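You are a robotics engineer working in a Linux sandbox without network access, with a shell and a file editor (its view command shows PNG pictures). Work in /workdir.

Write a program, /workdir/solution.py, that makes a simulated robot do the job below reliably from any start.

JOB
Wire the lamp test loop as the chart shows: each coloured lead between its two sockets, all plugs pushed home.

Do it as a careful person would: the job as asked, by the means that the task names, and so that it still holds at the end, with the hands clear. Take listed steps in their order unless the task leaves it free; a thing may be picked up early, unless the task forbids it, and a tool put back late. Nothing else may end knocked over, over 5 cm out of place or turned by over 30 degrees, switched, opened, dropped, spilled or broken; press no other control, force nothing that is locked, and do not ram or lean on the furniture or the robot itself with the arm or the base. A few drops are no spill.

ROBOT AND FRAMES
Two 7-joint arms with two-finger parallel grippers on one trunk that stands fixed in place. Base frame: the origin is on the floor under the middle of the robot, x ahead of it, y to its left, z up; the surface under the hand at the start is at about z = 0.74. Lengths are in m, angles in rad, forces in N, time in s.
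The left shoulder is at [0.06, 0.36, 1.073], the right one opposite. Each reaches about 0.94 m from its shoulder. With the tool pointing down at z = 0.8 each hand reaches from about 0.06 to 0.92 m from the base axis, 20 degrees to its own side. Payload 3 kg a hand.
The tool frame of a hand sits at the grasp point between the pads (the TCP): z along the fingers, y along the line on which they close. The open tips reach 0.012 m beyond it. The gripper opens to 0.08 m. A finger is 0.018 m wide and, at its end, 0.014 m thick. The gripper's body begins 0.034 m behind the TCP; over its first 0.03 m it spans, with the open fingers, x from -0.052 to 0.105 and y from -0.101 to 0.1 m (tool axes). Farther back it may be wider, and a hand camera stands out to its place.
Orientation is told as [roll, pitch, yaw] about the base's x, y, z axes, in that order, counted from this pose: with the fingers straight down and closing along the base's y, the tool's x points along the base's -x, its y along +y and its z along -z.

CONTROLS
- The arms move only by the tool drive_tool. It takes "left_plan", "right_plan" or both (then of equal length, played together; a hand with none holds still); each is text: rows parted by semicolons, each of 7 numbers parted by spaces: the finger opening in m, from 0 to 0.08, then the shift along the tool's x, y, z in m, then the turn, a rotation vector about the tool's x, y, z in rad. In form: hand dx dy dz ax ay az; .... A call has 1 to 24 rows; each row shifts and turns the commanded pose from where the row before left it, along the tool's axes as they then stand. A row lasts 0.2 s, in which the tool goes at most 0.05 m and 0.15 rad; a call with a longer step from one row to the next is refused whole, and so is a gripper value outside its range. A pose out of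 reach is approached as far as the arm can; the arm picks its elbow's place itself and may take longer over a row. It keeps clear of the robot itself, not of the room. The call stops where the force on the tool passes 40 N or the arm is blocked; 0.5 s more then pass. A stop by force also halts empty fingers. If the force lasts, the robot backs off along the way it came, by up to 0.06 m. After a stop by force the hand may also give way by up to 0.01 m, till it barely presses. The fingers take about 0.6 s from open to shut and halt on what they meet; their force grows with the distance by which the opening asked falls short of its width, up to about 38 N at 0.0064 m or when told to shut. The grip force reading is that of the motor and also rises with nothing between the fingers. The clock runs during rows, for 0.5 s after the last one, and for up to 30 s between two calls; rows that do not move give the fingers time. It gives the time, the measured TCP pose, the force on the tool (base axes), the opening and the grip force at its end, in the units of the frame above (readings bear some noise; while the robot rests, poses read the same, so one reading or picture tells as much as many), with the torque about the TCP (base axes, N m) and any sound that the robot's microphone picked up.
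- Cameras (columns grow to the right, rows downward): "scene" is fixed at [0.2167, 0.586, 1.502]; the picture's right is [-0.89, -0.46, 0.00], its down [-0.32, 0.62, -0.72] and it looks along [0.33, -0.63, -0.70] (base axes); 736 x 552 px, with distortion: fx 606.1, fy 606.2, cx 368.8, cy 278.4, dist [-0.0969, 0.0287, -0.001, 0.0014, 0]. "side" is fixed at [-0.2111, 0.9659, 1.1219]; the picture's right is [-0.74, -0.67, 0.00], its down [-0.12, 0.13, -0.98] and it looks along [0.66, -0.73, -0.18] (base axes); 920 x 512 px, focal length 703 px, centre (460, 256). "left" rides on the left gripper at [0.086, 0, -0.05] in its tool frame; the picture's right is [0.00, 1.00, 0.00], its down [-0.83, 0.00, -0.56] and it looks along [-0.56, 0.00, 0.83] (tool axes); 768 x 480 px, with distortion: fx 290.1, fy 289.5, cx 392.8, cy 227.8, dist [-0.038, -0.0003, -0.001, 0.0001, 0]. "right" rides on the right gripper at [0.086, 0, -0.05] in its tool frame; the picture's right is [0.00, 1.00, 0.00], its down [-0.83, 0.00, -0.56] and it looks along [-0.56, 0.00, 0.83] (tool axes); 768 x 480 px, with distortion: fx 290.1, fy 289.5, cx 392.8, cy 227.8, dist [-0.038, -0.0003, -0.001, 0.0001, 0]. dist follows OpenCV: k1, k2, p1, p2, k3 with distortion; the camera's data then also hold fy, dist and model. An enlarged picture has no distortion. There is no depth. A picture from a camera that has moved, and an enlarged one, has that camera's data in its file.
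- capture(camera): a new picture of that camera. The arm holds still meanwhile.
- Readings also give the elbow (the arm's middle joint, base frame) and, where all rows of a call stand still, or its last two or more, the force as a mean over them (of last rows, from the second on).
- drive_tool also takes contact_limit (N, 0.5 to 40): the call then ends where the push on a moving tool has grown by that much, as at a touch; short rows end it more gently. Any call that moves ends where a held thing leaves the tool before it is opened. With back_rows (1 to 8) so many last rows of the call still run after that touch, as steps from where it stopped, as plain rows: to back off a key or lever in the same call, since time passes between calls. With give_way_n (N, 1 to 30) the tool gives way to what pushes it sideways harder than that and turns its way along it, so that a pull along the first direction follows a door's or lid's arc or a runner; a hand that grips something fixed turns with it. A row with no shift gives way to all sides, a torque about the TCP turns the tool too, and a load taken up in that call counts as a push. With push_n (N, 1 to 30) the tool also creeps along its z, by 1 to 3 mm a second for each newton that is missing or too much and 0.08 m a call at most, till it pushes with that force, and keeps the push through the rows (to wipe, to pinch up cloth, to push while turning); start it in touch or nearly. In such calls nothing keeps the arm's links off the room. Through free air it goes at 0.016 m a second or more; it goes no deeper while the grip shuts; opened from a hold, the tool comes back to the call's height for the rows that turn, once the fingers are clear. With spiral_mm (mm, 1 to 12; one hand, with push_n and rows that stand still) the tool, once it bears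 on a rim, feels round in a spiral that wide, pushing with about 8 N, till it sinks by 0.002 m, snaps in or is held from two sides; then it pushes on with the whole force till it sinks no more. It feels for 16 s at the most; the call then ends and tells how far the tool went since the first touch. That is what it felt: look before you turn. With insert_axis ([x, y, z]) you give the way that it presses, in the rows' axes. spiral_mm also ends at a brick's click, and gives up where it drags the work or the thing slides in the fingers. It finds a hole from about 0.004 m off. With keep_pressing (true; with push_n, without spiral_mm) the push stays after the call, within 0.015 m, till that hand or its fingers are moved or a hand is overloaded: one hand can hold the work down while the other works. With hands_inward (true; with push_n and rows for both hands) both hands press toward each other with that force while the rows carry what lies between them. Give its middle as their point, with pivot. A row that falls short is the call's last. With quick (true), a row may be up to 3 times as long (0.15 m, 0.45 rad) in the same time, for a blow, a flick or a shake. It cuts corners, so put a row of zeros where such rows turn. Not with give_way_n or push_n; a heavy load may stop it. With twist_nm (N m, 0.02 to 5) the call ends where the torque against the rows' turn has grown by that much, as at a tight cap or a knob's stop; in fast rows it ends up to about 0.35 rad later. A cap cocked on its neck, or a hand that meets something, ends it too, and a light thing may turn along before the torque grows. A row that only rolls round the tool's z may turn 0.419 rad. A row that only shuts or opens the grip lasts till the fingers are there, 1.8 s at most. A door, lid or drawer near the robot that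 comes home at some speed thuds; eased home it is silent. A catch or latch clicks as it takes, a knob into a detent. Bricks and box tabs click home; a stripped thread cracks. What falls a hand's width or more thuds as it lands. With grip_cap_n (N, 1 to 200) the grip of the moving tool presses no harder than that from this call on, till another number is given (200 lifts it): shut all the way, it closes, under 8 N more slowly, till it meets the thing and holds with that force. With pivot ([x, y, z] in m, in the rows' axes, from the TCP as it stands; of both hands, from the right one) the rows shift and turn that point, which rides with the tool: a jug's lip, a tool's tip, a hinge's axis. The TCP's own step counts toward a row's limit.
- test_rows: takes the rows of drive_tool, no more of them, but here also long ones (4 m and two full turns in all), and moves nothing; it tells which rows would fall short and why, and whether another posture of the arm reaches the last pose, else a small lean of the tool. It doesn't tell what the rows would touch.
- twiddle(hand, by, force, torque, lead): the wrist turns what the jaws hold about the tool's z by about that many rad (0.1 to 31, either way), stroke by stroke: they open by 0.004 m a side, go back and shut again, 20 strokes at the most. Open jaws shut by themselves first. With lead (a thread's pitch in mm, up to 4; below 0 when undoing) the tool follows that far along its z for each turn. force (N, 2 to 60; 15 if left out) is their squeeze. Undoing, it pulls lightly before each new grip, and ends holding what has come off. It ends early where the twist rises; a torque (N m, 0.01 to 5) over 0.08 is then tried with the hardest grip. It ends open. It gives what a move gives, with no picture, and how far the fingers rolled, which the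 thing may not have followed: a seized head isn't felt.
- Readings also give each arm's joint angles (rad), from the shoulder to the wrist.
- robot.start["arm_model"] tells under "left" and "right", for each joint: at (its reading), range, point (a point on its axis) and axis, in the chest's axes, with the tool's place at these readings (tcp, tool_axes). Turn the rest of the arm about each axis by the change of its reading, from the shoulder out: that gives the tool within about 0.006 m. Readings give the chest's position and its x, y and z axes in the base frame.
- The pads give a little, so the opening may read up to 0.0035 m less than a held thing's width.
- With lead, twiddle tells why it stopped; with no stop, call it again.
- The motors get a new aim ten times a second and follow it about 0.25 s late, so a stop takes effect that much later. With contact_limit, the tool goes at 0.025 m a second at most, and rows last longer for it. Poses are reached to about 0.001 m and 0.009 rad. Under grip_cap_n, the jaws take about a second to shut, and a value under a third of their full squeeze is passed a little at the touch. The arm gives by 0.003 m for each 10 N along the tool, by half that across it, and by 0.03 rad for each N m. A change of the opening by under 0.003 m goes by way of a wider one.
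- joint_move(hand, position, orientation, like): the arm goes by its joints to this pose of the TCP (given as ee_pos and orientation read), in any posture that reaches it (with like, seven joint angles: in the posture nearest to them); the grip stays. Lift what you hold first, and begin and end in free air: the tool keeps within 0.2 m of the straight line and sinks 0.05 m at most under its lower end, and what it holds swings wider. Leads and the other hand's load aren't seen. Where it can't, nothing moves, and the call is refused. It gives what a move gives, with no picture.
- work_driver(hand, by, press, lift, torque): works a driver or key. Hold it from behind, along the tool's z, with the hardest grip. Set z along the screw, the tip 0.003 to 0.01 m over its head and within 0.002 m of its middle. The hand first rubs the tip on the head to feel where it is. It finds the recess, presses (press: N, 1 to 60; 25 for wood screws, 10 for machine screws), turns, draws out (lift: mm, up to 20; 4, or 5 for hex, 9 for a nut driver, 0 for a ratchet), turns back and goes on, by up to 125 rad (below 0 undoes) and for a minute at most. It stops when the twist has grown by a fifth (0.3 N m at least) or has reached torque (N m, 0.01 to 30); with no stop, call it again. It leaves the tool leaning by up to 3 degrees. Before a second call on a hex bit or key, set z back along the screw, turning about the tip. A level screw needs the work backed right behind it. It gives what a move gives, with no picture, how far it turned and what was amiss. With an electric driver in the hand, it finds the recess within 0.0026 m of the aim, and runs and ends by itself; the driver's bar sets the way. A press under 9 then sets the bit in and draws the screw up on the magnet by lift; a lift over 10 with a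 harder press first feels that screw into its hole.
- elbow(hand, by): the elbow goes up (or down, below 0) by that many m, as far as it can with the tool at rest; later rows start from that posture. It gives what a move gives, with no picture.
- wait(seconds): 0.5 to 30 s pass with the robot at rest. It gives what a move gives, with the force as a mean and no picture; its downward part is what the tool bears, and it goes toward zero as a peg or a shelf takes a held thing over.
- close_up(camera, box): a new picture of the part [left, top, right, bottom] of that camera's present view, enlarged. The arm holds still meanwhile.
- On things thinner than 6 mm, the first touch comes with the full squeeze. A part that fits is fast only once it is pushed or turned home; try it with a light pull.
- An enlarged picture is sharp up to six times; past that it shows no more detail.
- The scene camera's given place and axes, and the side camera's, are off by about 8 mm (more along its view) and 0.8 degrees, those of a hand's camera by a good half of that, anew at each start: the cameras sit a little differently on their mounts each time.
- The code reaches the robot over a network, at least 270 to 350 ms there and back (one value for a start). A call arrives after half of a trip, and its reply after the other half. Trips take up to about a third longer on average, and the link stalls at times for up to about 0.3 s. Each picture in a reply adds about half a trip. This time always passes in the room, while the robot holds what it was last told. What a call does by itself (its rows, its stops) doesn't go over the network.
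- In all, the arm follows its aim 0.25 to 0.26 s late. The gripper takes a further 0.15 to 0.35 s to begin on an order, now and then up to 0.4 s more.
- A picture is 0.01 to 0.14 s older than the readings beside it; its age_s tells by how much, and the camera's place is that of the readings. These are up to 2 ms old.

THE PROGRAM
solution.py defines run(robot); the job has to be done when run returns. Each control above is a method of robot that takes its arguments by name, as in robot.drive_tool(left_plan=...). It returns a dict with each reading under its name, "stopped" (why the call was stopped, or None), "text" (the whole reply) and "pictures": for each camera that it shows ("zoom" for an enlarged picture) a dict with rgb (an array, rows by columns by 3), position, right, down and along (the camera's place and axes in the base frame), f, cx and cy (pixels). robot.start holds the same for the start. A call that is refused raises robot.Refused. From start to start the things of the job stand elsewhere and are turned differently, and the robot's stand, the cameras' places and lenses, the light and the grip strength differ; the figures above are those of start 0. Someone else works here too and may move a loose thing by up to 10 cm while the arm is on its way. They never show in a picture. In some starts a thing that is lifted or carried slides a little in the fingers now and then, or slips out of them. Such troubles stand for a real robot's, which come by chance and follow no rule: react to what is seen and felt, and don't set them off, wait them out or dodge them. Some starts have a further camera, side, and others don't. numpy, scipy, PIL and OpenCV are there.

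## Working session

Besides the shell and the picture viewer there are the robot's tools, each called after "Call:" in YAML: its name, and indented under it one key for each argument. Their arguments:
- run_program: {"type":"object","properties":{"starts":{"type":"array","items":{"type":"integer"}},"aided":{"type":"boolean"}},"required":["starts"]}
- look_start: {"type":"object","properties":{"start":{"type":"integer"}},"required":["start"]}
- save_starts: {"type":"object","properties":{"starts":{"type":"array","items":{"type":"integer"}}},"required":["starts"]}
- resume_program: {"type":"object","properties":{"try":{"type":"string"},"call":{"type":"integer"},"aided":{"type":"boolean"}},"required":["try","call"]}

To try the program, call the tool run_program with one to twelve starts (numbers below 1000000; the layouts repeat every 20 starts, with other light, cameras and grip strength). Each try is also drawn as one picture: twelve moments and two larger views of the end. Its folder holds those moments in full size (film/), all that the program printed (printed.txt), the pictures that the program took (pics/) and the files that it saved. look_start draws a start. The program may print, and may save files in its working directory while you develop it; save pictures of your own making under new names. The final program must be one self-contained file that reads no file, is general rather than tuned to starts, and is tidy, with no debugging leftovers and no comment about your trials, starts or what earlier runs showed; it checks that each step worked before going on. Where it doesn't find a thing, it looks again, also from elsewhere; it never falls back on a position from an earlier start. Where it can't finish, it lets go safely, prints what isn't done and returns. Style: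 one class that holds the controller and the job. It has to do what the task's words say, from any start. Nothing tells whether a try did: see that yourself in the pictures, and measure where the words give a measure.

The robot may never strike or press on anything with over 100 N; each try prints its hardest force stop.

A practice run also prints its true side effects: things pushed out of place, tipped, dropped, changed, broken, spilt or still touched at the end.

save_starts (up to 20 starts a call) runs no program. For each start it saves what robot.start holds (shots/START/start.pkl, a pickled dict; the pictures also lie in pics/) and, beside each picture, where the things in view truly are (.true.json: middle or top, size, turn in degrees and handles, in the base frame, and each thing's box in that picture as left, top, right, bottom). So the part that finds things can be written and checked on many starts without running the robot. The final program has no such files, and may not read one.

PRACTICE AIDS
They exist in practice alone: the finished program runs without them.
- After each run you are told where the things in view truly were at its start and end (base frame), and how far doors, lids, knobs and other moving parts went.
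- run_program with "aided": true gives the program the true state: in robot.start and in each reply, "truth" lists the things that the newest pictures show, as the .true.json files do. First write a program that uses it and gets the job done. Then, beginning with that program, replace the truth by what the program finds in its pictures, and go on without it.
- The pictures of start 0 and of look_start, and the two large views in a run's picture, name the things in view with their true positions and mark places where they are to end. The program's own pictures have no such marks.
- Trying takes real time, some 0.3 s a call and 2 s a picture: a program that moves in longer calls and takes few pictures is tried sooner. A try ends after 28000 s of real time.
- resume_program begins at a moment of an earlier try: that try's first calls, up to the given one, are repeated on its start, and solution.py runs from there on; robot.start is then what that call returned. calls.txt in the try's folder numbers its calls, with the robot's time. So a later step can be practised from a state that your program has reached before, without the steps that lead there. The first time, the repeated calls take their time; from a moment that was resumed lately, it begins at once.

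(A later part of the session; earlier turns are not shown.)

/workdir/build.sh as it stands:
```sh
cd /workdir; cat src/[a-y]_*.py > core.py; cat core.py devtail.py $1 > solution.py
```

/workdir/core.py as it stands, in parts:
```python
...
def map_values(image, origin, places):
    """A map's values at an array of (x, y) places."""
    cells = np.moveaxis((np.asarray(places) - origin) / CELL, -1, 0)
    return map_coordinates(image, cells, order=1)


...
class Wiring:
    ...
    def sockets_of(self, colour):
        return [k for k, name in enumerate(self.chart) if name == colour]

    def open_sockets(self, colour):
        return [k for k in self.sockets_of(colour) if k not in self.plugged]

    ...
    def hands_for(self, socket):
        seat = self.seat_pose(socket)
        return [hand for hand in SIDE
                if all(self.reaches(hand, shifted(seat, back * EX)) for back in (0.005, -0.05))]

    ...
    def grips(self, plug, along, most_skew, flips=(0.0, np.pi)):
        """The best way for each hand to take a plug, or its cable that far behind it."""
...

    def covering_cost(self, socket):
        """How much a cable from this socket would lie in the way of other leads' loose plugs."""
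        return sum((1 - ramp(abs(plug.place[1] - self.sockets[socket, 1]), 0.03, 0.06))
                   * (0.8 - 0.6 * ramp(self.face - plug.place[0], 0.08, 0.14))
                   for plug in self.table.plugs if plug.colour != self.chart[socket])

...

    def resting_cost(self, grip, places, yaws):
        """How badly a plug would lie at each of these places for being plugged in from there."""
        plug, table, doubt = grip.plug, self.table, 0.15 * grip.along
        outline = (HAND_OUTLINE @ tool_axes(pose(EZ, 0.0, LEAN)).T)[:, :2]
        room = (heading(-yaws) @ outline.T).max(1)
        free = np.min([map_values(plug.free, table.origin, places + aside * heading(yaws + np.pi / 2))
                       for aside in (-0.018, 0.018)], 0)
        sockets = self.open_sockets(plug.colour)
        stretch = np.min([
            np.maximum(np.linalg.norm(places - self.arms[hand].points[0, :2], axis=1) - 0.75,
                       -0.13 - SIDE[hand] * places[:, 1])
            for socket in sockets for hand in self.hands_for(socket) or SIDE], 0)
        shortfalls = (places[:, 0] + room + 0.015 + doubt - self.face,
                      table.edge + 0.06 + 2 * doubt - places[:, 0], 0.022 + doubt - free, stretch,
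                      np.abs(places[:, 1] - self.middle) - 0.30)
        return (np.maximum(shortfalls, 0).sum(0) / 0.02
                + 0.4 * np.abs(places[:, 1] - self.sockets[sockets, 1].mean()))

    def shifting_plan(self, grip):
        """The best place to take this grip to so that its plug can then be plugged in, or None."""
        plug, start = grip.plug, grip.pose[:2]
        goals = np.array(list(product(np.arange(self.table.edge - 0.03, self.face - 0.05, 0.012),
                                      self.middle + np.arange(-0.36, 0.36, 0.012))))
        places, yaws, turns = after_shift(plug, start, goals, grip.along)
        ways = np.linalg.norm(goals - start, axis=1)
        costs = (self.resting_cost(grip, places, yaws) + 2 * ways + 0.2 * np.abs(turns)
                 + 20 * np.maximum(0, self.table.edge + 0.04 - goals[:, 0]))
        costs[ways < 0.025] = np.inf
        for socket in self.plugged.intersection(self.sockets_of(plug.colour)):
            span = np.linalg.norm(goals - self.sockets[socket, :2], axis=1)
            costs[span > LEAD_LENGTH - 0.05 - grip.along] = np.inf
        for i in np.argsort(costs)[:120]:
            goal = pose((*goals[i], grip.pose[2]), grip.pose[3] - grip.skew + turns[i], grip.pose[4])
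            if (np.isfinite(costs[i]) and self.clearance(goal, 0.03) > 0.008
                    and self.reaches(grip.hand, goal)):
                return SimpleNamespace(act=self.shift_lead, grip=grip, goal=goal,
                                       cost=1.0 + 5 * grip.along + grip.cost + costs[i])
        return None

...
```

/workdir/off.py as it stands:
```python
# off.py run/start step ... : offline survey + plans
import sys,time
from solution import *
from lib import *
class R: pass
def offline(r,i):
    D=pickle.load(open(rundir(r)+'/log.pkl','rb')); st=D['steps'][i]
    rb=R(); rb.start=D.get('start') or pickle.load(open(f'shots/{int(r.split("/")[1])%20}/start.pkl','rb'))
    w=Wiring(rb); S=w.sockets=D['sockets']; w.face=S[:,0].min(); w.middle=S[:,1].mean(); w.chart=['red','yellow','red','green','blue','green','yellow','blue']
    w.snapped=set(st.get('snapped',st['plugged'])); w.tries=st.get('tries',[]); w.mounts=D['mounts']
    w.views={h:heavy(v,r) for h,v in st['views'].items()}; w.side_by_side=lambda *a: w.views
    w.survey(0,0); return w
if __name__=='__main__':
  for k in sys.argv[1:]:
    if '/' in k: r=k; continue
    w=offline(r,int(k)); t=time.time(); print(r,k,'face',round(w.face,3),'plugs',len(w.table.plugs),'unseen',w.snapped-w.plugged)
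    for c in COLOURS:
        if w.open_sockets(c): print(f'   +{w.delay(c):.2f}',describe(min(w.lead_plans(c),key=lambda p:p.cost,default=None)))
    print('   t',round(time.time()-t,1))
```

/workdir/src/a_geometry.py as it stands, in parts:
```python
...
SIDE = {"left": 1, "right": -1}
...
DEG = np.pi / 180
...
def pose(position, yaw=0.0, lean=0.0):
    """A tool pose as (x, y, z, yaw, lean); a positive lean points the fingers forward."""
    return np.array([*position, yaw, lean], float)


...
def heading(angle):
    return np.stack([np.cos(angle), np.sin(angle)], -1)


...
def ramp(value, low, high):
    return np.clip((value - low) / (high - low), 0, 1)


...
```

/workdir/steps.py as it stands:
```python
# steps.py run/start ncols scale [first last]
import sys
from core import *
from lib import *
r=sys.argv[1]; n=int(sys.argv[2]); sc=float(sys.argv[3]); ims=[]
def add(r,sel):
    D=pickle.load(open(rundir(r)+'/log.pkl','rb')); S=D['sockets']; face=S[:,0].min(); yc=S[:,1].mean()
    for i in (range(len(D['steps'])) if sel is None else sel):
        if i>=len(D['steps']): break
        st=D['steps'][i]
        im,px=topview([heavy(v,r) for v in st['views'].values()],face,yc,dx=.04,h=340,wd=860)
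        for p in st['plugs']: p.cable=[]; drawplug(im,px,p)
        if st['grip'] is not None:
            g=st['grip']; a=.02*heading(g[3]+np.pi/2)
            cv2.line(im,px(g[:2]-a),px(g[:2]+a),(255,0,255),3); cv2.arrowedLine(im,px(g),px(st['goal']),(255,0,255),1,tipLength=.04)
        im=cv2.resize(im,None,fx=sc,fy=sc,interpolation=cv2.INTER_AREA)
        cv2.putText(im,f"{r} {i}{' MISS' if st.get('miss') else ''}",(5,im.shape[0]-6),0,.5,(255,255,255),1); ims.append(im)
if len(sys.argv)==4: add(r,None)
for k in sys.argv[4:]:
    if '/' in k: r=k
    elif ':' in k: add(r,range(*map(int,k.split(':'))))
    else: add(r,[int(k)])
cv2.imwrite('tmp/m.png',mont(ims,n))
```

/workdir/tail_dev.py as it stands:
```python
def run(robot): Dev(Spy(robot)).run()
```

```bash
cd /workdir && cat > ed.py <<'E'
def sub(f,a,b):
    f='/workdir/src/'+{'a':'a_geometry','c':'c_leads','d':'d_control','e':'e_job'}[f]+'.py' if len(f)==1 else f
    s=open(f).read(); assert s.count(a)==1,(f,s.count(a),a); open(f,'w').write(s.replace(a,b))
def between(f,a,b,new):
    f='/workdir/src/'+{'a':'a_geometry','c':'c_leads','d':'d_control','e':'e_job'}[f]+'.py' if len(f)==1 else f
    s=open(f).read(); i=s.index(a); j=s.index(b,i+1) if b else len(s); open(f,'w').write(s[:i]+new+s[j:])
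E
python3 - <<'E'
from ed import *
between('e','    def covering_cost','    def resting_cost','''    def choice_cost(self, plug, socket):
        """What it costs the other loose plugs if this one goes into this socket next.

        Its cable may come to cover them, and its twin may be twisted round or swung off the table.
        """
        cost = 0.0
        for other in self.table.plugs:
            x, y = other.place
            if other.colour != plug.colour:
                cost += ((1 - ramp(abs(y - self.sockets[socket, 1]), 0.03, 0.06))
                         * (0.8 - 0.6 * ramp(self.face - x, 0.08, 0.14)))
            elif other is not plug:
                is_left = (plug.place - other.place) @ heading(plug.yaw + np.pi / 2) > 0
                cost += 0.5 * (is_left != (socket == self.sockets_of(plug.colour)[0]))
                cost += ((3.3 - 3 * ramp(x - self.table.edge, 0.04, 0.10))
                         * ramp(plug.place[0] - x, -0.01, 0.03))
        return cost

    def plugging_plans(self, plug):
        """The ways to take a plug straight to one of its sockets."""
        for grip, socket in product(self.grips(plug, 0.0, 40, [0.0]), self.open_sockets(plug.colour)):
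            if grip.hand in self.hands_for(socket):
                cost = (grip.cost + 2.5 * ramp(abs(grip.skew) / DEG, 24, 40)
                        + self.choice_cost(plug, socket) + 0.3 * max(0.0, abs(grip.pose[3]) - np.pi)
                        + max(0.0, -SIDE[grip.hand] * self.sockets[socket, 1]))
                yield SimpleNamespace(act=self.plug_in, grip=grip, socket=socket, cost=cost)

''')
sub('e','''        costs[ways < 0.025] = np.inf
''','''        costs += 1 - ramp(map_values(plug.free, self.table.origin, goals), 0.005, 0.02)
        costs += min(self.choice_cost(plug, socket) for socket in self.open_sockets(plug.colour))
        costs[ways < 0.025] = np.inf
''')
E
bash build.sh tail_dev.py; python3 off.py 9/30 0 17 9/20 0
```

```text
9/30 0 face 0.785 plugs 8 unseen set()
   +1.12 red r al=0.035 at [ 0.706 -0.162] yaw=39 sk=-40 l=15 c=1.85/0.24 -> [0.658 0.   ] yaw=98
   +4.22 yellow r al=0.000 at [0.562 0.08 ] yaw=-80 sk=0 l=15 c=0.12/0.12 -> socket 6
   +4.03 green r al=0.000 at [ 0.609 -0.053] yaw=80 sk=0 l=15 c=0.04/0.04 -> socket 3
   +1.08 blue l al=0.065 at [0.725 0.181] yaw=-44 sk=40 l=20 c=2.07/0.28 -> [0.646 0.072] yaw=-102
   t 3.6
9/30 17 face 0.785 plugs 2 unseen set()
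   +4.34 blue r al=0.095 at [ 0.566 -0.215] yaw=174 sk=0 l=15 c=1.97/0.04 -> [ 0.67  -0.384] yaw=179
   t 0.8
9/20 0 face 0.634 plugs 8 unseen set()
   +1.48 red l al=0.000 at [ 0.525 -0.101] yaw=84 sk=0 l=15 c=0.14/0.14 -> socket 0
   +4.20 yellow l al=0.000 at [0.414 0.085] yaw=-96 sk=0 l=15 c=0.54/0.04 -> socket 1
   +4.23 green r al=0.000 at [ 0.408 -0.089] yaw=76 sk=0 l=15 c=1.78/0.04 -> socket 3
   +1.16 blue l al=0.035 at [0.545 0.046] yaw=-50 sk=32 l=20 c=1.57/0.21 -> [0.506 0.038] yaw=-93
   t 0.8
```

Call:
run_program:
  starts: [21,22,24,25,27,50]

```text
start 21: the program ran to its end; ended at 1561 s after 610 calls; force stops 1, the hardest at 40 N; side effects: none; picture: runs/014_start21/film.png
truly, at the start (base frame, m): red test lead middle [0.615, -0.21, 0.743]; red banana plug middle [0.605, -0.054, 0.746], turned 89.0 degrees; red banana plug middle [0.649, -0.058, 0.746], turned 68.0 degrees; yellow test lead middle [0.514, 0.277, 0.743]; yellow banana plug middle [0.491, 0.123, 0.746], turned 111.0 degrees; yellow banana plug middle [0.534, 0.123, 0.746], turned 90.0 degrees; blue test lead middle [0.643, 0.267, 0.743]; blue banana plug middle [0.614, 0.122, 0.746], turned 80.0 degrees; blue banana plug middle [0.657, 0.109, 0.746], turned 81.0 degrees; green test lead middle [0.544, -0.125, 0.743]; green banana plug middle [0.496, 0.023, 0.746], turned 102.0 degrees; green banana plug middle [0.54, 0.03, 0.746], turned 76.0 degrees; opal round bulb middle [0.68, 0.434, 0.783], turned 90.0 degrees; brown bulb holder middle [0.54, 0.445, 0.765], turned 90.0 degrees; amber round bulb middle [0.68, 0.506, 0.783], turned 90.0 degrees; black bulb holder middle [0.54, 0.515, 0.765], turned 90.0 degrees
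truly, at the end (base frame, m): red test lead middle [0.518, 0.121, 0.756]; red banana plug middle [0.676, 0.094, 0.782], turned 90.0 degrees; red banana plug middle [0.585, 0.277, 0.747], turned -30.0 degrees; yellow test lead middle [0.514, 0.277, 0.743]; yellow banana plug middle [0.491, 0.123, 0.746], turned 99.0 degrees; yellow banana plug middle [0.534, 0.122, 0.746], turned 74.0 degrees; blue test lead middle [0.548, 0.04, 0.77]; blue banana plug middle [0.646, 0.151, 0.755], turned 48.0 degrees; blue banana plug middle [0.676, -0.054, 0.782], turned -90.0 degrees; green test lead middle [0.54, -0.132, 0.743]; green banana plug middle [0.496, 0.023, 0.746], turned -180.0 degrees; green banana plug middle [0.569, 0.019, 0.746], turned 89.0 degrees; brown bulb holder middle [0.54, 0.445, 0.765], turned 90.0 degrees; black bulb holder middle [0.54, 0.515, 0.765], turned 90.0 degrees; cream bulb holder middle [0.54, 0.585, 0.765], turned 90.0 degrees; opal round bulb middle [0.68, 0.434, 0.783], turned 90.0 degrees
                                                                                                                                                                                                                                                                                                                                                                                                                                                                                                                                                                                                                                                                                                                                                                                                                                                                                                                                                                                                                                                                                                                                                                                                                                                                                                                                                                                                                   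                                                                                                                                                                                                                                                                                                                                                                                                                                                                                                                                                                                                                                                                                                                                                                                                                                                                                                                                                                                                                                                                                                                                                
RESULT 40 steps 2 misses [2, 4]

start 22: the program ran to its end; ended at 1580 s after 693 calls; force stops 3, the hardest at 53 N; side effects: none; picture: runs/014_start22/film.png
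truly, at the start (base frame, m): red test lead middle [0.705, -0.195, 0.743]; red banana plug middle [0.652, -0.062, 0.746], turned 135.0 degrees; red banana plug middle [0.689, -0.037, 0.746], turned 95.0 degrees; yellow test lead middle [0.476, 0.313, 0.724]; yellow banana plug middle [0.514, 0.164, 0.746], turned -153.0 degrees; yellow banana plug middle [0.551, 0.185, 0.746], turned -150.0 degrees; blue test lead middle [0.701, 0.22, 0.743]; blue banana plug middle [0.665, 0.068, 0.746], turned 85.0 degrees; blue banana plug middle [0.709, 0.064, 0.746], turned 74.0 degrees; green test lead middle [0.562, -0.228, 0.743]; green banana plug middle [0.559, -0.072, 0.746], turned 86.0 degrees; green banana plug middle [0.603, -0.077, 0.746], turned 59.0 degrees; brown bulb holder middle [0.59, 0.445, 0.765], turned 90.0 degrees; opal round bulb middle [0.73, 0.434, 0.783], turned 90.0 degrees; black bulb holder middle [0.59, 0.515, 0.765], turned 90.0 degrees
truly, at the end (base frame, m): red test lead middle [0.663, 0.183, 0.759]; red banana plug middle [0.726, 0.242, 0.782], turned -95.0 degrees; red banana plug middle [0.726, 0.094, 0.782], turned -65.0 degrees; yellow test lead middle [0.62, -0.018, 0.764]; yellow banana plug middle [0.726, 0.182, 0.782], turned -90.0 degrees; yellow banana plug middle [0.726, -0.202, 0.782], turned -33.0 degrees; blue test lead middle [0.582, -0.154, 0.758]; blue banana plug middle [0.726, -0.262, 0.782], turned 90.0 degrees; blue banana plug middle [0.726, -0.054, 0.782], turned 90.0 degrees; green test lead middle [0.569, -0.085, 0.764]; green banana plug middle [0.726, -0.114, 0.782], turned 90.0 degrees; green banana plug middle [0.615, 0.044, 0.748], turned 176.0 degrees; brown bulb holder middle [0.59, 0.445, 0.765],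 turned 90.0 degrees; black bulb holder middle [0.59, 0.515, 0.765], turned 90.0 degrees; cream bulb holder middle [0.59, 0.585, 0.765], turned 90.0 degrees; opal round bulb middle [0.73, 0.434, 0.783], turned 90.0 degrees
                                                                                                                                                                                                                                                                                                                                                                                                                                                                                                                                                                                                                                                                                                                                                                                                                                                                                                                                                                                                                                                                                                                                                                                                                                                                                                                                                                                                                                                                                                                                                                                                                                                                                                                                                                                                                                                                                                                                                                                                                                                                                                                                                                                                                                                                 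                                                                                                                                                                                                                                                                                     
RESULT 40 steps 10 misses [0, 1, 2, 4, 5, 6]

start 24: the program ran to its end; ended at 872 s after 381 calls; force stops 0; side effects: none; picture: runs/014_start24/film.png
truly, at the start (base frame, m): red test lead middle [0.576, -0.284, 0.743]; red banana plug middle [0.54, -0.139, 0.746], turned 111.0 degrees; red banana plug middle [0.581, -0.125, 0.746], turned 85.0 degrees; yellow test lead middle [0.474, 0.244, 0.744]; yellow banana plug middle [0.404, 0.096, 0.746], turned -25.0 degrees; yellow banana plug middle [0.464, 0.094, 0.746], turned -112.0 degrees; blue test lead middle [0.492, 0.184, 0.743]; blue banana plug middle [0.542, 0.033, 0.746], turned -165.0 degrees; blue banana plug middle [0.582, 0.059, 0.746], turned -161.0 degrees; green test lead middle [0.428, -0.136, 0.743]; green banana plug middle [0.414, 0.019, 0.746], turned 90.0 degrees; green banana plug middle [0.458, 0.017, 0.746], turned 63.0 degrees; opal round bulb middle [0.63, 0.434, 0.783], turned 90.0 degrees; brown bulb holder middle [0.49, 0.445, 0.765], turned 90.0 degrees; wiring chart middle [0.857, 0.065, 0.873], turned -91.0 degrees
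truly, at the end (base frame, m): red test lead middle [0.562, 0.177, 0.759]; red banana plug middle [0.626, 0.242, 0.782], turned -87.0 degrees; red banana plug middle [0.626, 0.094, 0.782], turned -21.0 degrees; yellow test lead middle [0.565, -0.013, 0.762]; yellow banana plug middle [0.626, 0.182, 0.782], turned -90.0 degrees; yellow banana plug middle [0.626, -0.202, 0.782], turned 82.0 degrees; blue test lead middle [0.504, -0.11, 0.76]; blue banana plug middle [0.626, -0.262, 0.782], turned 69.0 degrees; blue banana plug middle [0.626, -0.054, 0.782], turned -93.0 degrees; green test lead middle [0.493, -0.019, 0.76]; green banana plug middle [0.626, -0.114, 0.782], turned 106.0 degrees; green banana plug middle [0.626, 0.034, 0.782], turned -131.0 degrees; brown bulb holder middle [0.49, 0.445, 0.765], turned 90.0 degrees; black bulb holder middle [0.49, 0.515, 0.765], turned 90.0 degrees; opal round bulb middle [0.63, 0.434, 0.783], turned 90.0 degrees; cream bulb holder middle [0.49, 0.585, 0.765], turned 90.0 degrees
                                                                                                                                                                                                                                                                                                                                                                                                                                                                                                                                                                                                                                                                                                                                                                                                                                                                                                                                                                                                                                                                                                                                                                                                                                                                                                                                                                                                           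                                                                                                                                                                                                                                                                                                                                                                                                                                                                                                                                                                                                                                                                                                                                                                                                                                                                                                                                                                                                                                                                                                                                      
RESULT 17 steps 0 misses [0, 1, 2, 3, 4, 5, 6, 7]

start 25: the program ran to its end; ended at 1133 s after 483 calls; force stops 1, the hardest at 40 N; side effects: tl yellow a on the floor; tl yellow b on the floor; picture: runs/014_start25/film.png
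truly, at the start (base frame, m): red test lead middle [0.598, -0.295, 0.743]; red banana plug middle [0.598, -0.139, 0.746], turned 85.0 degrees; red banana plug middle [0.641, -0.145, 0.746], turned 64.0 degrees; yellow test lead middle [0.45, 0.311, 0.742]; yellow banana plug middle [0.465, 0.156, 0.746], turned 175.0 degrees; yellow banana plug middle [0.508, 0.166, 0.746], turned 177.0 degrees; blue test lead middle [0.659, 0.157, 0.743]; blue banana plug middle [0.618, 0.021, 0.746], turned 59.0 degrees; blue banana plug middle [0.656, -0.001, 0.746], turned 80.0 degrees; green test lead middle [0.437, -0.13, 0.728]; green banana plug middle [0.478, 0.018, 0.746], turned -30.0 degrees; green banana plug middle [0.517, -0.004, 0.746], turned -30.0 degrees; opal round bulb middle [0.68, 0.434, 0.783], turned 90.0 degrees; brown bulb holder middle [0.54, 0.445, 0.765], turned 90.0 degrees; amber round bulb middle [0.68, 0.506, 0.783], turned 90.0 degrees; bulb rack middle [0.68, 0.506, 0.753], turned -90.0 degrees
truly, at the end (base frame, m): red test lead middle [0.551, 0.163, 0.754]; red banana plug middle [0.676, 0.242, 0.782], turned 55.0 degrees; red banana plug middle [0.676, 0.094, 0.782], turned 84.0 degrees; yellow test lead middle [0.433, 0.105, 0.005]; yellow banana plug middle [0.332, 0.227, 0.007], turned -164.0 degrees; yellow banana plug middle [0.444, 0.198, 0.008], turned 40.0 degrees; blue test lead middle [0.54, -0.162, 0.757]; blue banana plug middle [0.676, -0.262, 0.782], turned 90.0 degrees; blue banana plug middle [0.676, -0.054, 0.782], turned 97.0 degrees; green test lead middle [0.539, -0.027, 0.758]; green banana plug middle [0.676, -0.114, 0.782], turned -90.0 degrees; green banana plug middle [0.676, 0.034, 0.782], turned 69.0 degrees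; brown bulb holder middle [0.54, 0.445, 0.765], turned 90.0 degrees; black bulb holder middle [0.54, 0.515, 0.765], turned 90.0 degrees; cream bulb holder middle [0.54, 0.585, 0.765], turned 90.0 degrees; opal round bulb middle [0.68, 0.434, 0.783], turned 90.0 degrees
                                                                                                                                                                                                                                                                                                                                                                                                                                                                                                                                                                                                                                                                                                                                                                                                                                                                                                                                                                                                                                                                                                                                                                                                                                                                                                                                                                                                                                                                                                                                                                                                                                                                                                                                                                                                                                                                                                                                                                                                                                                                                                                                                                                                                 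                                                                                                                                                                                                                                                                                                                                      
RESULT 25 steps 7 misses [0, 2, 3, 4, 5, 7]

start 27: the program ran to its end; ended at 1557 s after 703 calls; force stops 0; side effects: none; picture: runs/014_start27/film.png
truly, at the start (base frame, m): red test lead middle [0.56, -0.255, 0.743]; red banana plug middle [0.582, -0.101, 0.746], turned 77.0 degrees; red banana plug middle [0.624, -0.114, 0.746], turned 56.0 degrees; yellow test lead middle [0.501, 0.274, 0.743]; yellow banana plug middle [0.461, 0.123, 0.746], turned 160.0 degrees; yellow banana plug middle [0.506, 0.118, 0.746], turned 173.0 degrees; blue test lead middle [0.557, 0.245, 0.743]; blue banana plug middle [0.589, 0.098, 0.746], turned 46.0 degrees; blue banana plug middle [0.623, 0.098, 0.746], turned 93.0 degrees; green test lead middle [0.5, -0.158, 0.743]; green banana plug middle [0.495, -0.002, 0.746], turned 86.0 degrees; green banana plug middle [0.539, -0.007, 0.746], turned 60.0 degrees; opal round bulb middle [0.68, 0.434, 0.783], turned 90.0 degrees; brown bulb holder middle [0.54, 0.445, 0.765], turned 90.0 degrees; amber round bulb middle [0.68, 0.506, 0.783], turned 90.0 degrees; wiring chart middle [0.969, -0.012, 0.873], turned -100.0 degrees
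truly, at the end (base frame, m): red test lead middle [0.497, 0.288, 0.75]; red banana plug middle [0.676, 0.242, 0.782], turned -88.0 degrees; red banana plug middle [0.564, 0.235, 0.746], turned 106.0 degrees; yellow test lead middle [0.611, -0.017, 0.768]; yellow banana plug middle [0.676, 0.182, 0.782], turned 85.0 degrees; yellow banana plug middle [0.676, -0.202, 0.782], turned -151.0 degrees; blue test lead middle [0.533, -0.158, 0.758]; blue banana plug middle [0.676, -0.262, 0.782], turned 99.0 degrees; blue banana plug middle [0.676, -0.054, 0.782], turned 90.0 degrees; green test lead middle [0.42, -0.018, 0.723]; green banana plug middle [0.559, -0.002, 0.746], turned 99.0 degrees; green banana plug middle [0.572, -0.019, 0.746], turned 85.0 degrees; brown bulb holder middle [0.54, 0.445, 0.765], turned 90.0 degrees; black bulb holder middle [0.54, 0.515, 0.765], turned 90.0 degrees; cream bulb holder middle [0.54, 0.585, 0.765], turned 90.0 degrees; opal round bulb middle [0.68, 0.434, 0.783], turned 90.0 degrees
                                                                                                                                                                                                                                                                                                                                                                                                                                                                                                                                                                                                                                                                                                                                                                                                                                                                                                                                                                                                                                                                                                                                                                                                                                                                                                                                                                                                            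                                                                                                                                                                                                                                                                                                                                                                                                                                                                                                                                                                                                                                                                                                                                                                                                                                                                                                                                                                                                                                                                                                                                                
RESULT 40 steps 20 misses [1, 4, 6, 7]

start 50: the program ran to its end; ended at 1951 s after 800 calls; force stops 2, the hardest at 44 N; side effects: none; picture: runs/014_start50/film.png
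truly, at the start (base frame, m): red test lead middle [0.713, -0.272, 0.743]; red banana plug middle [0.713, -0.116, 0.746], turned 85.0 degrees; red banana plug middle [0.757, -0.122, 0.746], turned 64.0 degrees; yellow test lead middle [0.556, 0.226, 0.742]; yellow banana plug middle [0.564, 0.069, 0.746], turned 155.0 degrees; yellow banana plug middle [0.607, 0.078, 0.746], turned 123.0 degrees; blue test lead middle [0.731, 0.255, 0.743]; blue banana plug middle [0.721, 0.107, 0.746], turned 89.0 degrees; blue banana plug middle [0.765, 0.1, 0.746], turned 89.0 degrees; green test lead middle [0.607, -0.199, 0.743]; green banana plug middle [0.61, -0.043, 0.746], turned 83.0 degrees; green banana plug middle [0.654, -0.05, 0.746], turned 57.0 degrees; brown bulb holder middle [0.64, 0.395, 0.765], turned 90.0 degrees; opal round bulb middle [0.78, 0.384, 0.783], turned 90.0 degrees; black bulb holder middle [0.64, 0.465, 0.765], turned 90.0 degrees
truly, at the end (base frame, m): red test lead middle [0.69, 0.023, 0.768]; red banana plug middle [0.776, 0.192, 0.782], turned 86.0 degrees; red banana plug middle [0.776, 0.044, 0.782], turned -90.0 degrees; yellow test lead middle [0.729, -0.05, 0.777]; yellow banana plug middle [0.776, -0.252, 0.782], turned -92.0 degrees; yellow banana plug middle [0.776, 0.132, 0.782], turned 90.0 degrees; blue test lead middle [0.627, -0.205, 0.786]; blue banana plug middle [0.774, -0.312, 0.782], turned 91.0 degrees; blue banana plug middle [0.692, -0.048, 0.748], turned 73.0 degrees; green test lead middle [0.788, -0.057, 0.822]; green banana plug middle [0.776, -0.016, 0.782], turned 73.0 degrees; green banana plug middle [0.776, -0.164, 0.782], turned -77.0 degrees; brown bulb holder middle [0.64, 0.395, 0.765], turned 90.0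 degrees; black bulb holder middle [0.64, 0.465, 0.765], turned 90.0 degrees; cream bulb holder middle [0.64, 0.535, 0.765], turned 90.0 degrees
                                                                                                                                                                                                                                                                                                                                                                                                                                                                                                                                                                                                                                                                                                                                                                                                                                                                                                                                                                                                                                                                                                                                                                                                                                                                                                                                                                                                                                                                                                                                                                                                                                                                                                                                                                                                                                                                                                                                                                                                                                                                                                                                                                                                                                                                                                                                               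                                                                                                                                                                                                             
RESULT 40 steps 15 misses [1, 2, 3, 5]
```

```bash
cd /workdir; python3 steps.py 14/21 3 .62 0:12 20 30 38; grep -h -E "STEP|UNSEEN" runs/014_start21/printed.txt | cut -c1-120 | head -16
```

```text
STEP 0 red r al=0.035 at [ 0.601 -0.1  ] yaw=41 sk=-40 l=15 c=2.04/0.24 -> [ 0.558 -0.309] yaw=89 
STEP 1 red r al=0.035 at [ 0.584 -0.291] yaw=149 sk=32 l=15 c=1.62/0.17 -> [ 0.557 -0.309] yaw=126 
STEP 2 red r al=0.000 at [ 0.534 -0.273] yaw=146 sk=-24 l=15 c=1.52/0.27 -> [ 0.51  -0.285] yaw=175 
STEP 3 red r al=0.000 at [ 0.511 -0.279] yaw=186 sk=0 l=15 c=1.30/0.04 -> [ 0.498 -0.249] yaw=177 
STEP 4 red r al=0.000 at [ 0.498 -0.247] yaw=186 sk=0 l=15 c=1.29/0.04 -> [ 0.497 -0.213] yaw=176 
STEP 5 red r al=0.000 at [ 0.495 -0.214] yaw=180 sk=0 l=15 c=1.31/0.04 -> [ 0.498 -0.249] yaw=190 
STEP 6 red r al=0.000 at [ 0.497 -0.249] yaw=192 sk=0 l=15 c=1.60/0.34 -> [ 0.509 -0.273] yaw=200 
STEP 7 red r al=0.000 at [ 0.506 -0.273] yaw=202 sk=0 l=15 c=1.60/0.34 -> [ 0.534 -0.273] yaw=205 
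STEP 8 red r al=0.000 at [ 0.531 -0.273] yaw=204 sk=0 l=15 c=1.59/0.34 -> [ 0.498 -0.285] yaw=203 
STEP 9 red r al=0.000 at [ 0.499 -0.283] yaw=208 sk=0 l=15 c=1.90/0.64 -> [ 0.534 -0.273] yaw=210 
STEP 10 red r al=0.000 at [ 0.531 -0.272] yaw=206 sk=0 l=15 c=1.90/0.64 -> [ 0.498 -0.285] yaw=205 
STEP 11 red r al=0.050 at [ 0.542 -0.261] yaw=223 sk=16 l=15 c=1.90/0.38 -> [ 0.57  -0.273] yaw=214 
STEP 12 red r al=0.000 at [ 0.529 -0.303] yaw=222 sk=0 l=15 c=1.30/0.04 -> [ 0.534 -0.273] yaw=217 
STEP 13 red r al=0.000 at [ 0.53  -0.275] yaw=214 sk=0 l=15 c=2.20/0.94 -> [ 0.509 -0.297] yaw=216 
STEP 14 red r al=0.000 at [ 0.51  -0.297] yaw=218 sk=0 l=15 c=1.28/0.04 -> [ 0.534 -0.285] yaw=220 
STEP 15 red r al=0.095 at [ 0.598 -0.22 ] yaw=18 sk=-48 l=15 c=2.26/0.48 -> [ 0.558 -0.261] yaw=65 
```

View /workdir/tmp/m.png

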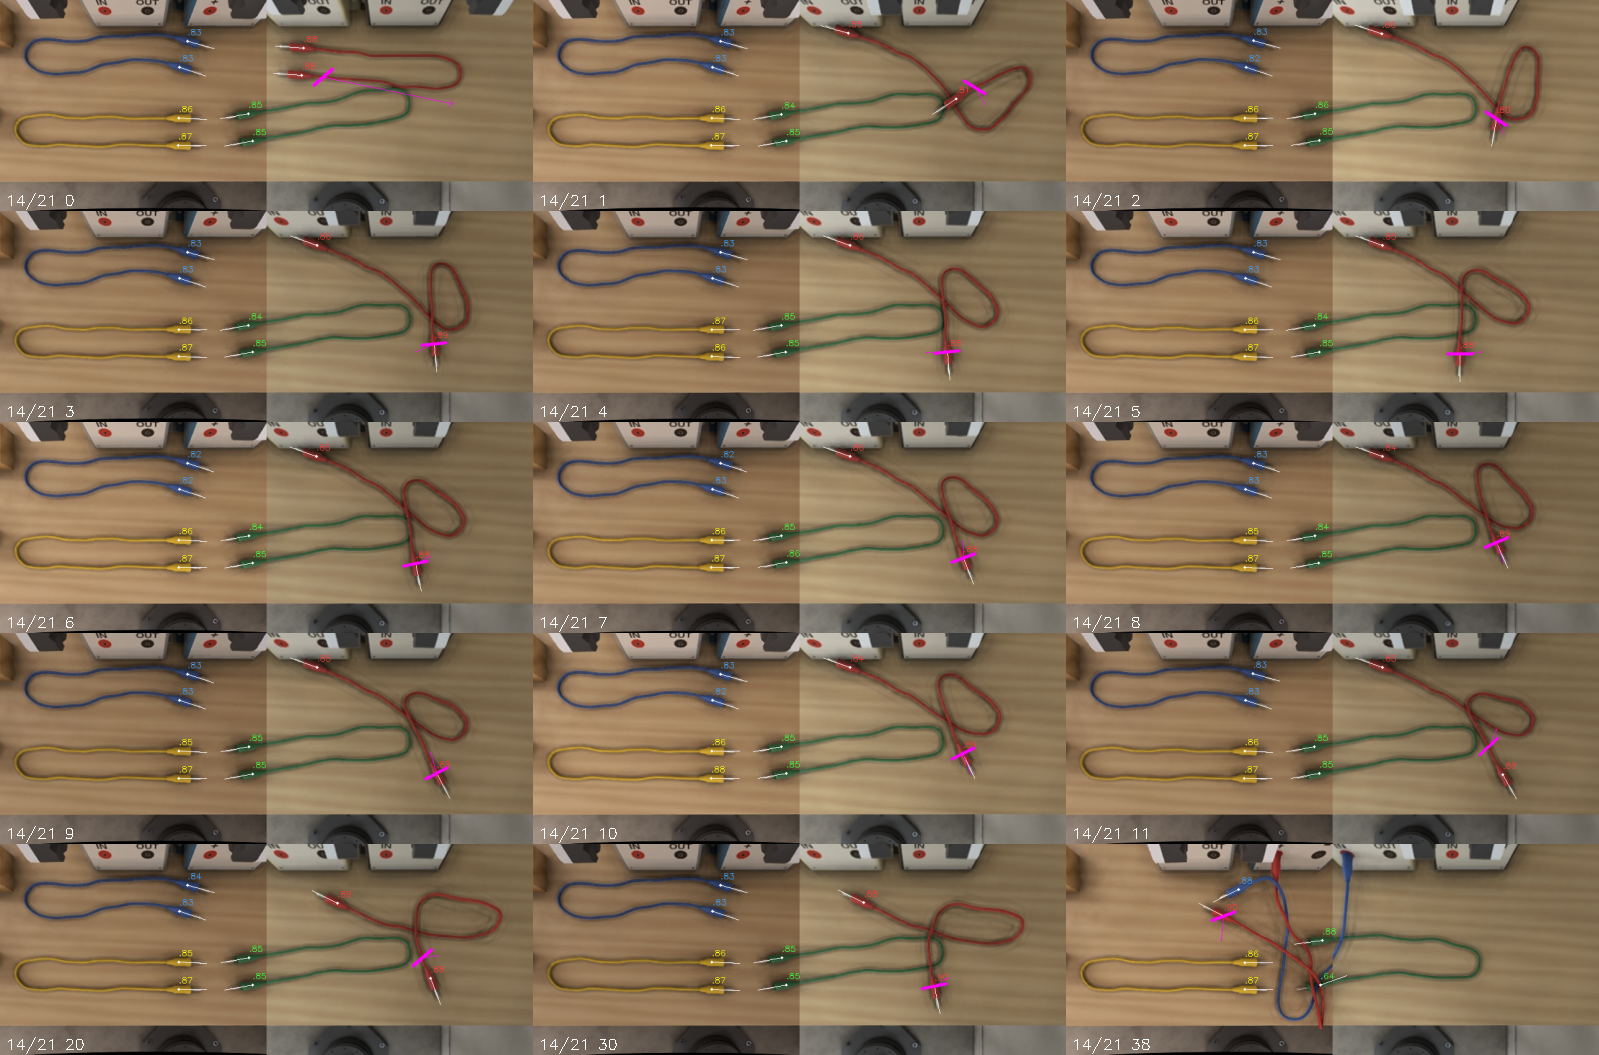

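```bash
cd /workdir && python3 steps.py 14/22 4 .5 0:36; grep -h -E "STEP|UNSEEN" runs/014_start22/printed.txt | sed 's/STEP //; s/l=15 //; s/ at / /' | cut -c1-110 | head -36
```

```text
0 red r al=0.000 [ 0.657 -0.071] yaw=-40 sk=16 l=20 c=1.63/0.32 -> [ 0.606 -0.022] yaw=-52 
1 red l al=0.000 [ 0.605 -0.024] yaw=-232 sk=0 c=0.41/0.06 -> socket 0 
2 red r al=0.035 [ 0.671 -0.016] yaw=-16 sk=0 c=2.94/0.04 -> [ 0.63 -0.01] yaw=-15 
3 red l al=0.000 [ 0.663 -0.023] yaw=-18 sk=0 c=1.96/0.36 -> socket 2 
4 green r al=0.000 [ 0.557 -0.083] yaw=84 sk=0 c=0.54/0.04 -> socket 5 MISS
5 green r al=0.000 [ 0.605 -0.086] yaw=84 sk=24 c=0.76/0.22 -> socket 5 
6 green r al=0.110 [ 0.587 -0.124] yaw=15 sk=16 c=2.71/0.07 -> [ 0.546 -0.13 ] yaw=1 MISS
7 green r al=0.035 [ 0.656 -0.105] yaw=22 sk=0 c=2.28/0.04 -> [ 0.63  -0.106] yaw=24 MISS
8 green r al=0.080 [ 0.62  -0.109] yaw=6 sk=-24 c=2.63/0.11 -> [ 0.582 -0.118] yaw=25 
UNSEEN {5}
9 green r al=0.000 [ 0.669 -0.09 ] yaw=-22 sk=-32 c=1.43/0.35 -> [ 0.642 -0.094] yaw=10 
UNSEEN {5}
10 green r al=0.065 [ 0.581 -0.08 ] yaw=14 sk=24 c=1.64/0.14 -> [ 0.546 -0.07 ] yaw=-9 
UNSEEN {5}
11 yellow l al=0.000 [0.508 0.174] yaw=-62 sk=0 c=0.54/0.04 -> socket 1 
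UNSEEN {5}
12 yellow l al=0.035 [0.579 0.225] yaw=-74 sk=-16 c=1.61/0.12 -> [0.558 0.158] yaw=-73 
UNSEEN {5}
13 yellow l al=0.110 [0.573 0.208] yaw=-54 sk=-24 c=2.54/0.11 -> [0.522 0.002] yaw=67 
UNSEEN {5}
14 yellow r al=0.000 [0.522 0.111] yaw=110 sk=-8 c=0.17/0.17 -> socket 6 MISS
UNSEEN {5}
15 yellow r al=0.000 [ 0.61  -0.201] yaw=-38 sk=0 c=0.04/0.04 -> socket 6 
UNSEEN {5}
16 green r al=0.035 [ 0.542 -0.074] yaw=8 sk=0 c=1.36/0.04 -> [ 0.522 -0.106] yaw=-3 
UNSEEN {5}
17 green r al=0.035 [ 0.549 -0.109] yaw=-0 sk=24 c=1.42/0.11 -> [ 0.522 -0.118] yaw=-28 
UNSEEN {5}
18 green r al=0.050 [ 0.507 -0.117] yaw=-26 sk=16 c=1.49/0.07 -> [ 0.522 -0.154] yaw=-49 
UNSEEN {5}
19 green r al=0.035 [ 0.523 -0.172] yaw=-26 sk=24 c=1.48/0.12 -> [ 0.522 -0.118] yaw=-39 
UNSEEN {5}
20 green r al=0.000 [ 0.498 -0.101] yaw=152 sk=0 c=0.06/0.06 -> socket 5 MISS
21 green r al=0.050 [ 0.522 -0.123] yaw=138 sk=8 c=1.70/0.06 -> [ 0.606 -0.226] yaw=146 
22 green r al=0.050 [ 0.592 -0.211] yaw=-32 sk=0 c=1.48/0.06 -> [ 0.594 -0.238] yaw=-37 
23 green r al=0.035 [ 0.604 -0.243] yaw=-45 sk=8 c=1.40/0.05 -> [ 0.57  -0.226] yaw=-57 
```

View /workdir/tmp/m.png

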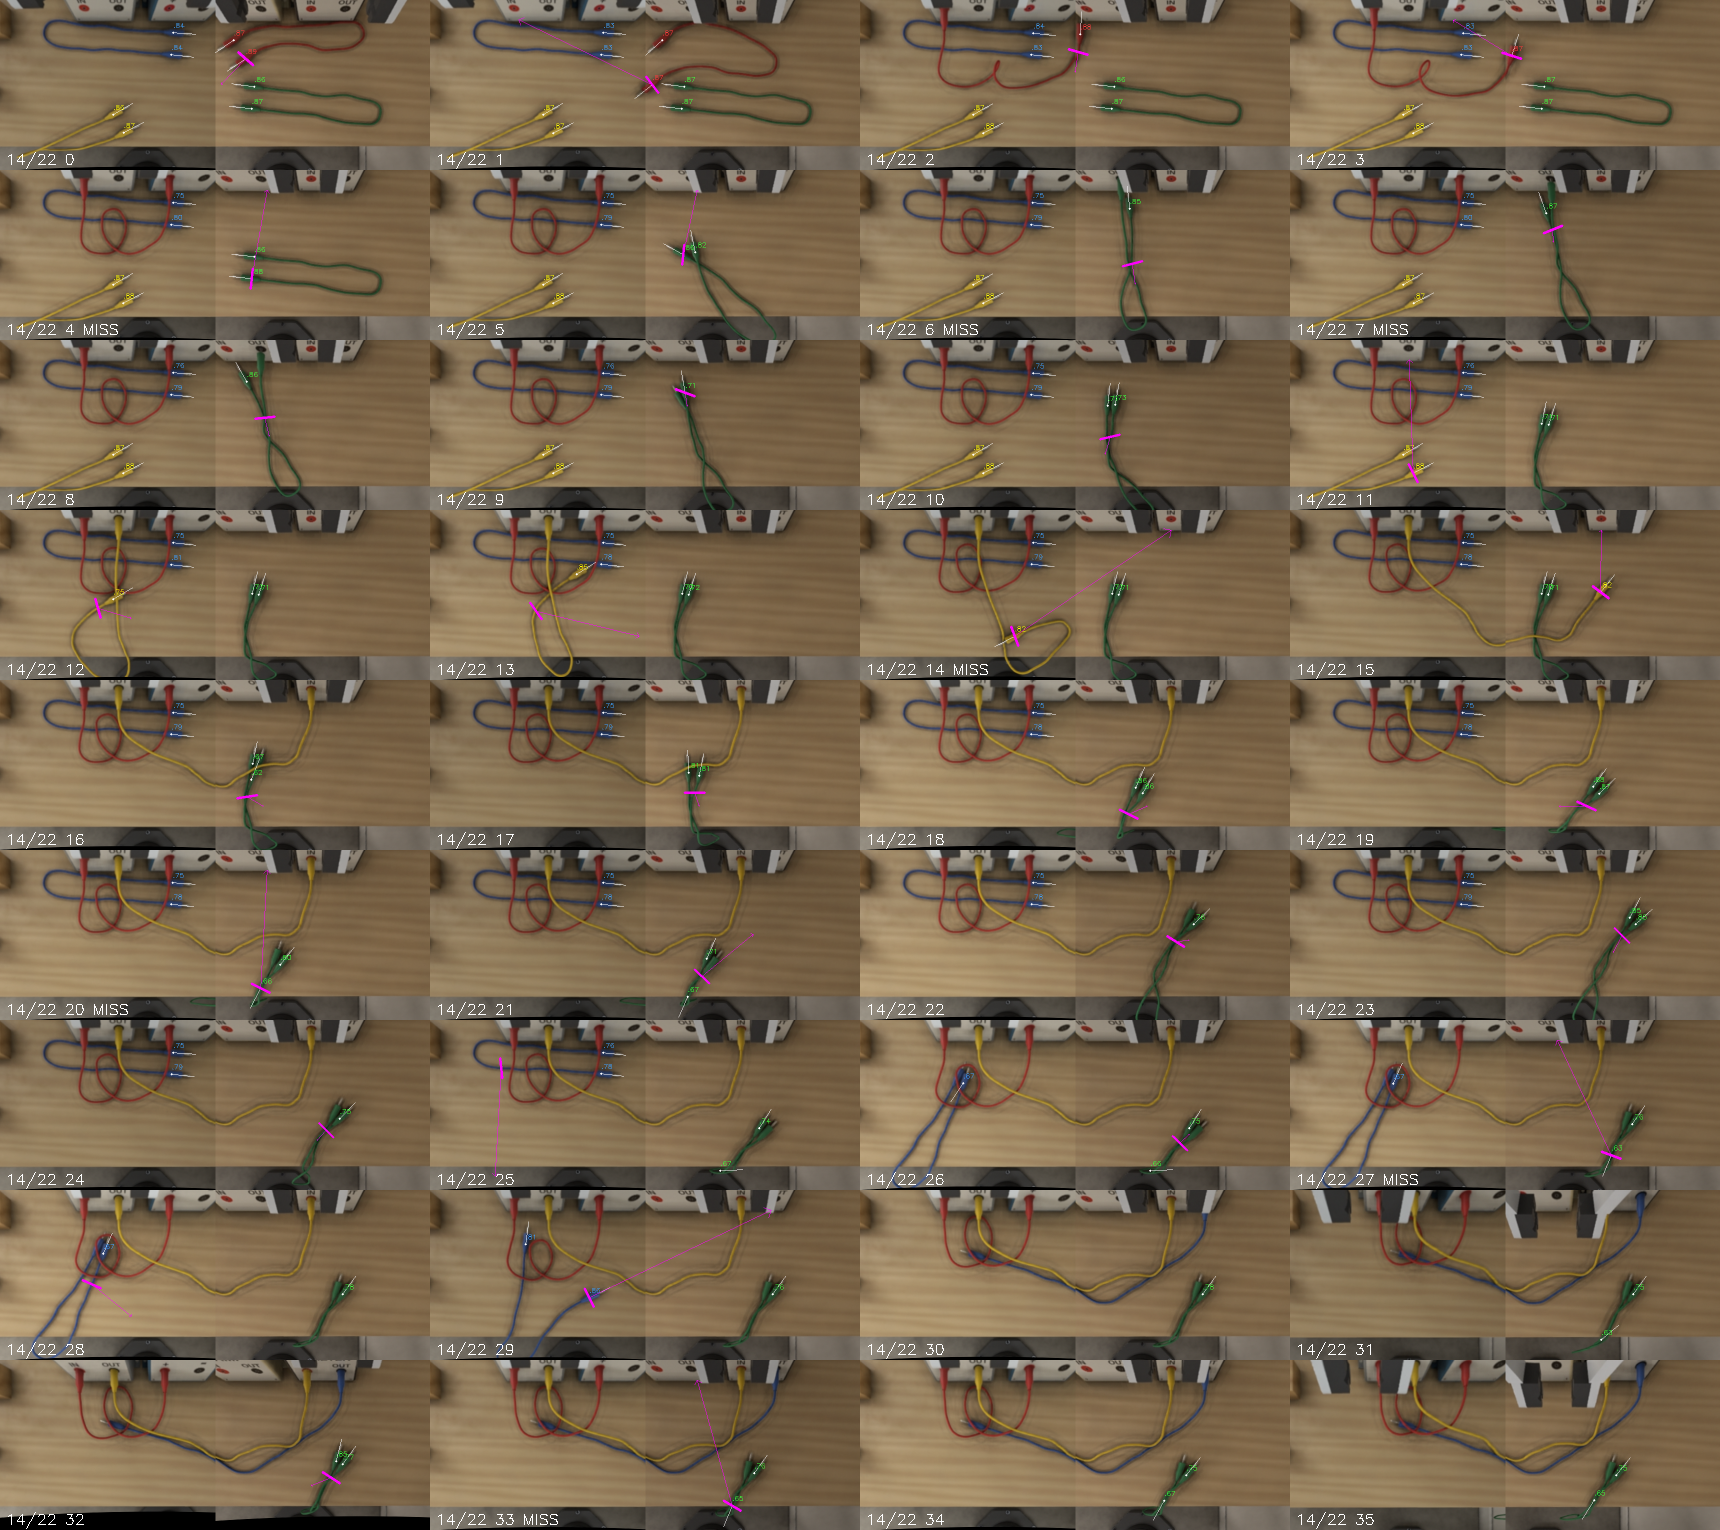

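```bash
cd /workdir && python3 steps.py 14/25 4 .5 0:12 14/27 0:24; for s in 25 27; do grep -h -E "STEP" runs/014_start$s/printed.txt | sed 's/STEP //; s/l=15 //; s/ at / /; s/\[[^]]*\]//g' | cut -c1-110 | head -$((s==25?12:24)); done
```

```text
0 red r al=0.035  yaw=48 sk=-32 c=1.57/0.17 ->  yaw=90 
1 red l al=0.000  yaw=80 sk=-8 c=0.20/0.20 -> socket 0 
2 red r al=0.035  yaw=-28 sk=32 l=20 c=1.68/0.21 ->  yaw=-73 
3 red l al=0.000  yaw=-108 sk=0 c=0.14/0.14 -> socket 2 MISS
4 red l al=0.000  yaw=-30 sk=0 c=0.04/0.04 -> socket 2 
5 green r al=0.000  yaw=60 sk=0 c=0.55/0.05 -> socket 5 
6 green l al=0.000  yaw=80 sk=0 c=1.64/0.04 -> socket 3 
7 yellow l al=0.000  yaw=-76 sk=0 c=0.54/0.04 -> socket 1 
8 yellow l al=0.035  yaw=-82 sk=0 c=1.86/0.04 ->  yaw=-90 
11 AFRESH left socket 1 top  cost=5.33 
14 AFRESH left socket 1 top  cost=6.23 MISS
15 blue l al=0.000  yaw=22 sk=-40 c=7.89/6.57 ->  yaw=41 
0 red l al=0.000  yaw=66 sk=-8 c=0.17/0.17 -> socket 0 
1 red l al=0.000  yaw=-38 sk=8 c=0.15/0.15 -> socket 0 MISS
2 blue r al=0.000  yaw=-60 sk=8 c=0.64/0.64 -> socket 7 
3 blue l al=0.080  yaw=-21 sk=0 c=2.16/0.04 ->  yaw=13 
4 blue l al=0.000  yaw=14 sk=0 c=0.79/0.34 -> socket 4 
5 green r al=0.000  yaw=36 sk=0 c=0.28/0.04 -> socket 3 MISS
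6 yellow l al=0.000  yaw=-94 sk=0 c=0.54/0.04 -> socket 1 
7 yellow r al=0.000  yaw=262 sk=0 c=0.53/0.11 -> socket 6 
8 red l al=0.035  yaw=14 sk=-8 c=1.37/0.05 ->  yaw=22 
9 red l al=0.000  yaw=30 sk=0 c=0.34/0.34 -> socket 0 MISS
10 red l al=0.035  yaw=6 sk=0 c=1.29/0.04 ->  yaw=5 
11 red l al=0.000  yaw=4 sk=0 c=0.34/0.34 -> socket 0 MISS
12 red l al=0.000  yaw=-28 sk=-32 c=1.43/0.35 ->  yaw=2 
13 red l al=0.000  yaw=-8 sk=-8 c=0.76/0.76 -> socket 0 MISS
14 red l al=0.000  yaw=-24 sk=-24 c=0.52/0.52 -> socket 0 MISS
15 red l al=0.000  yaw=-16 sk=-16 c=1.19/1.19 -> socket 0 MISS
16 red l al=0.050  yaw=-2 sk=0 c=1.37/0.04 ->  yaw=-4 
17 red l al=0.035  yaw=-6 sk=0 c=1.29/0.04 ->  yaw=-4 
18 red l al=0.000  yaw=-14 sk=0 c=0.04/0.04 -> socket 0 MISS
19 red l al=0.080  yaw=-12 sk=0 c=1.51/0.04 ->  yaw=-12 
20 red l al=0.000  yaw=-4 sk=0 c=0.74/0.74 -> socket 0 MISS
21 red l al=0.000  yaw=16 sk=0 c=0.04/0.04 -> socket 0 MISS
22 red l al=0.000  yaw=18 sk=0 c=0.74/0.74 -> socket 0 MISS
23 red l al=0.000  yaw=16 sk=0 c=1.44/1.44 -> socket 0 MISS
```

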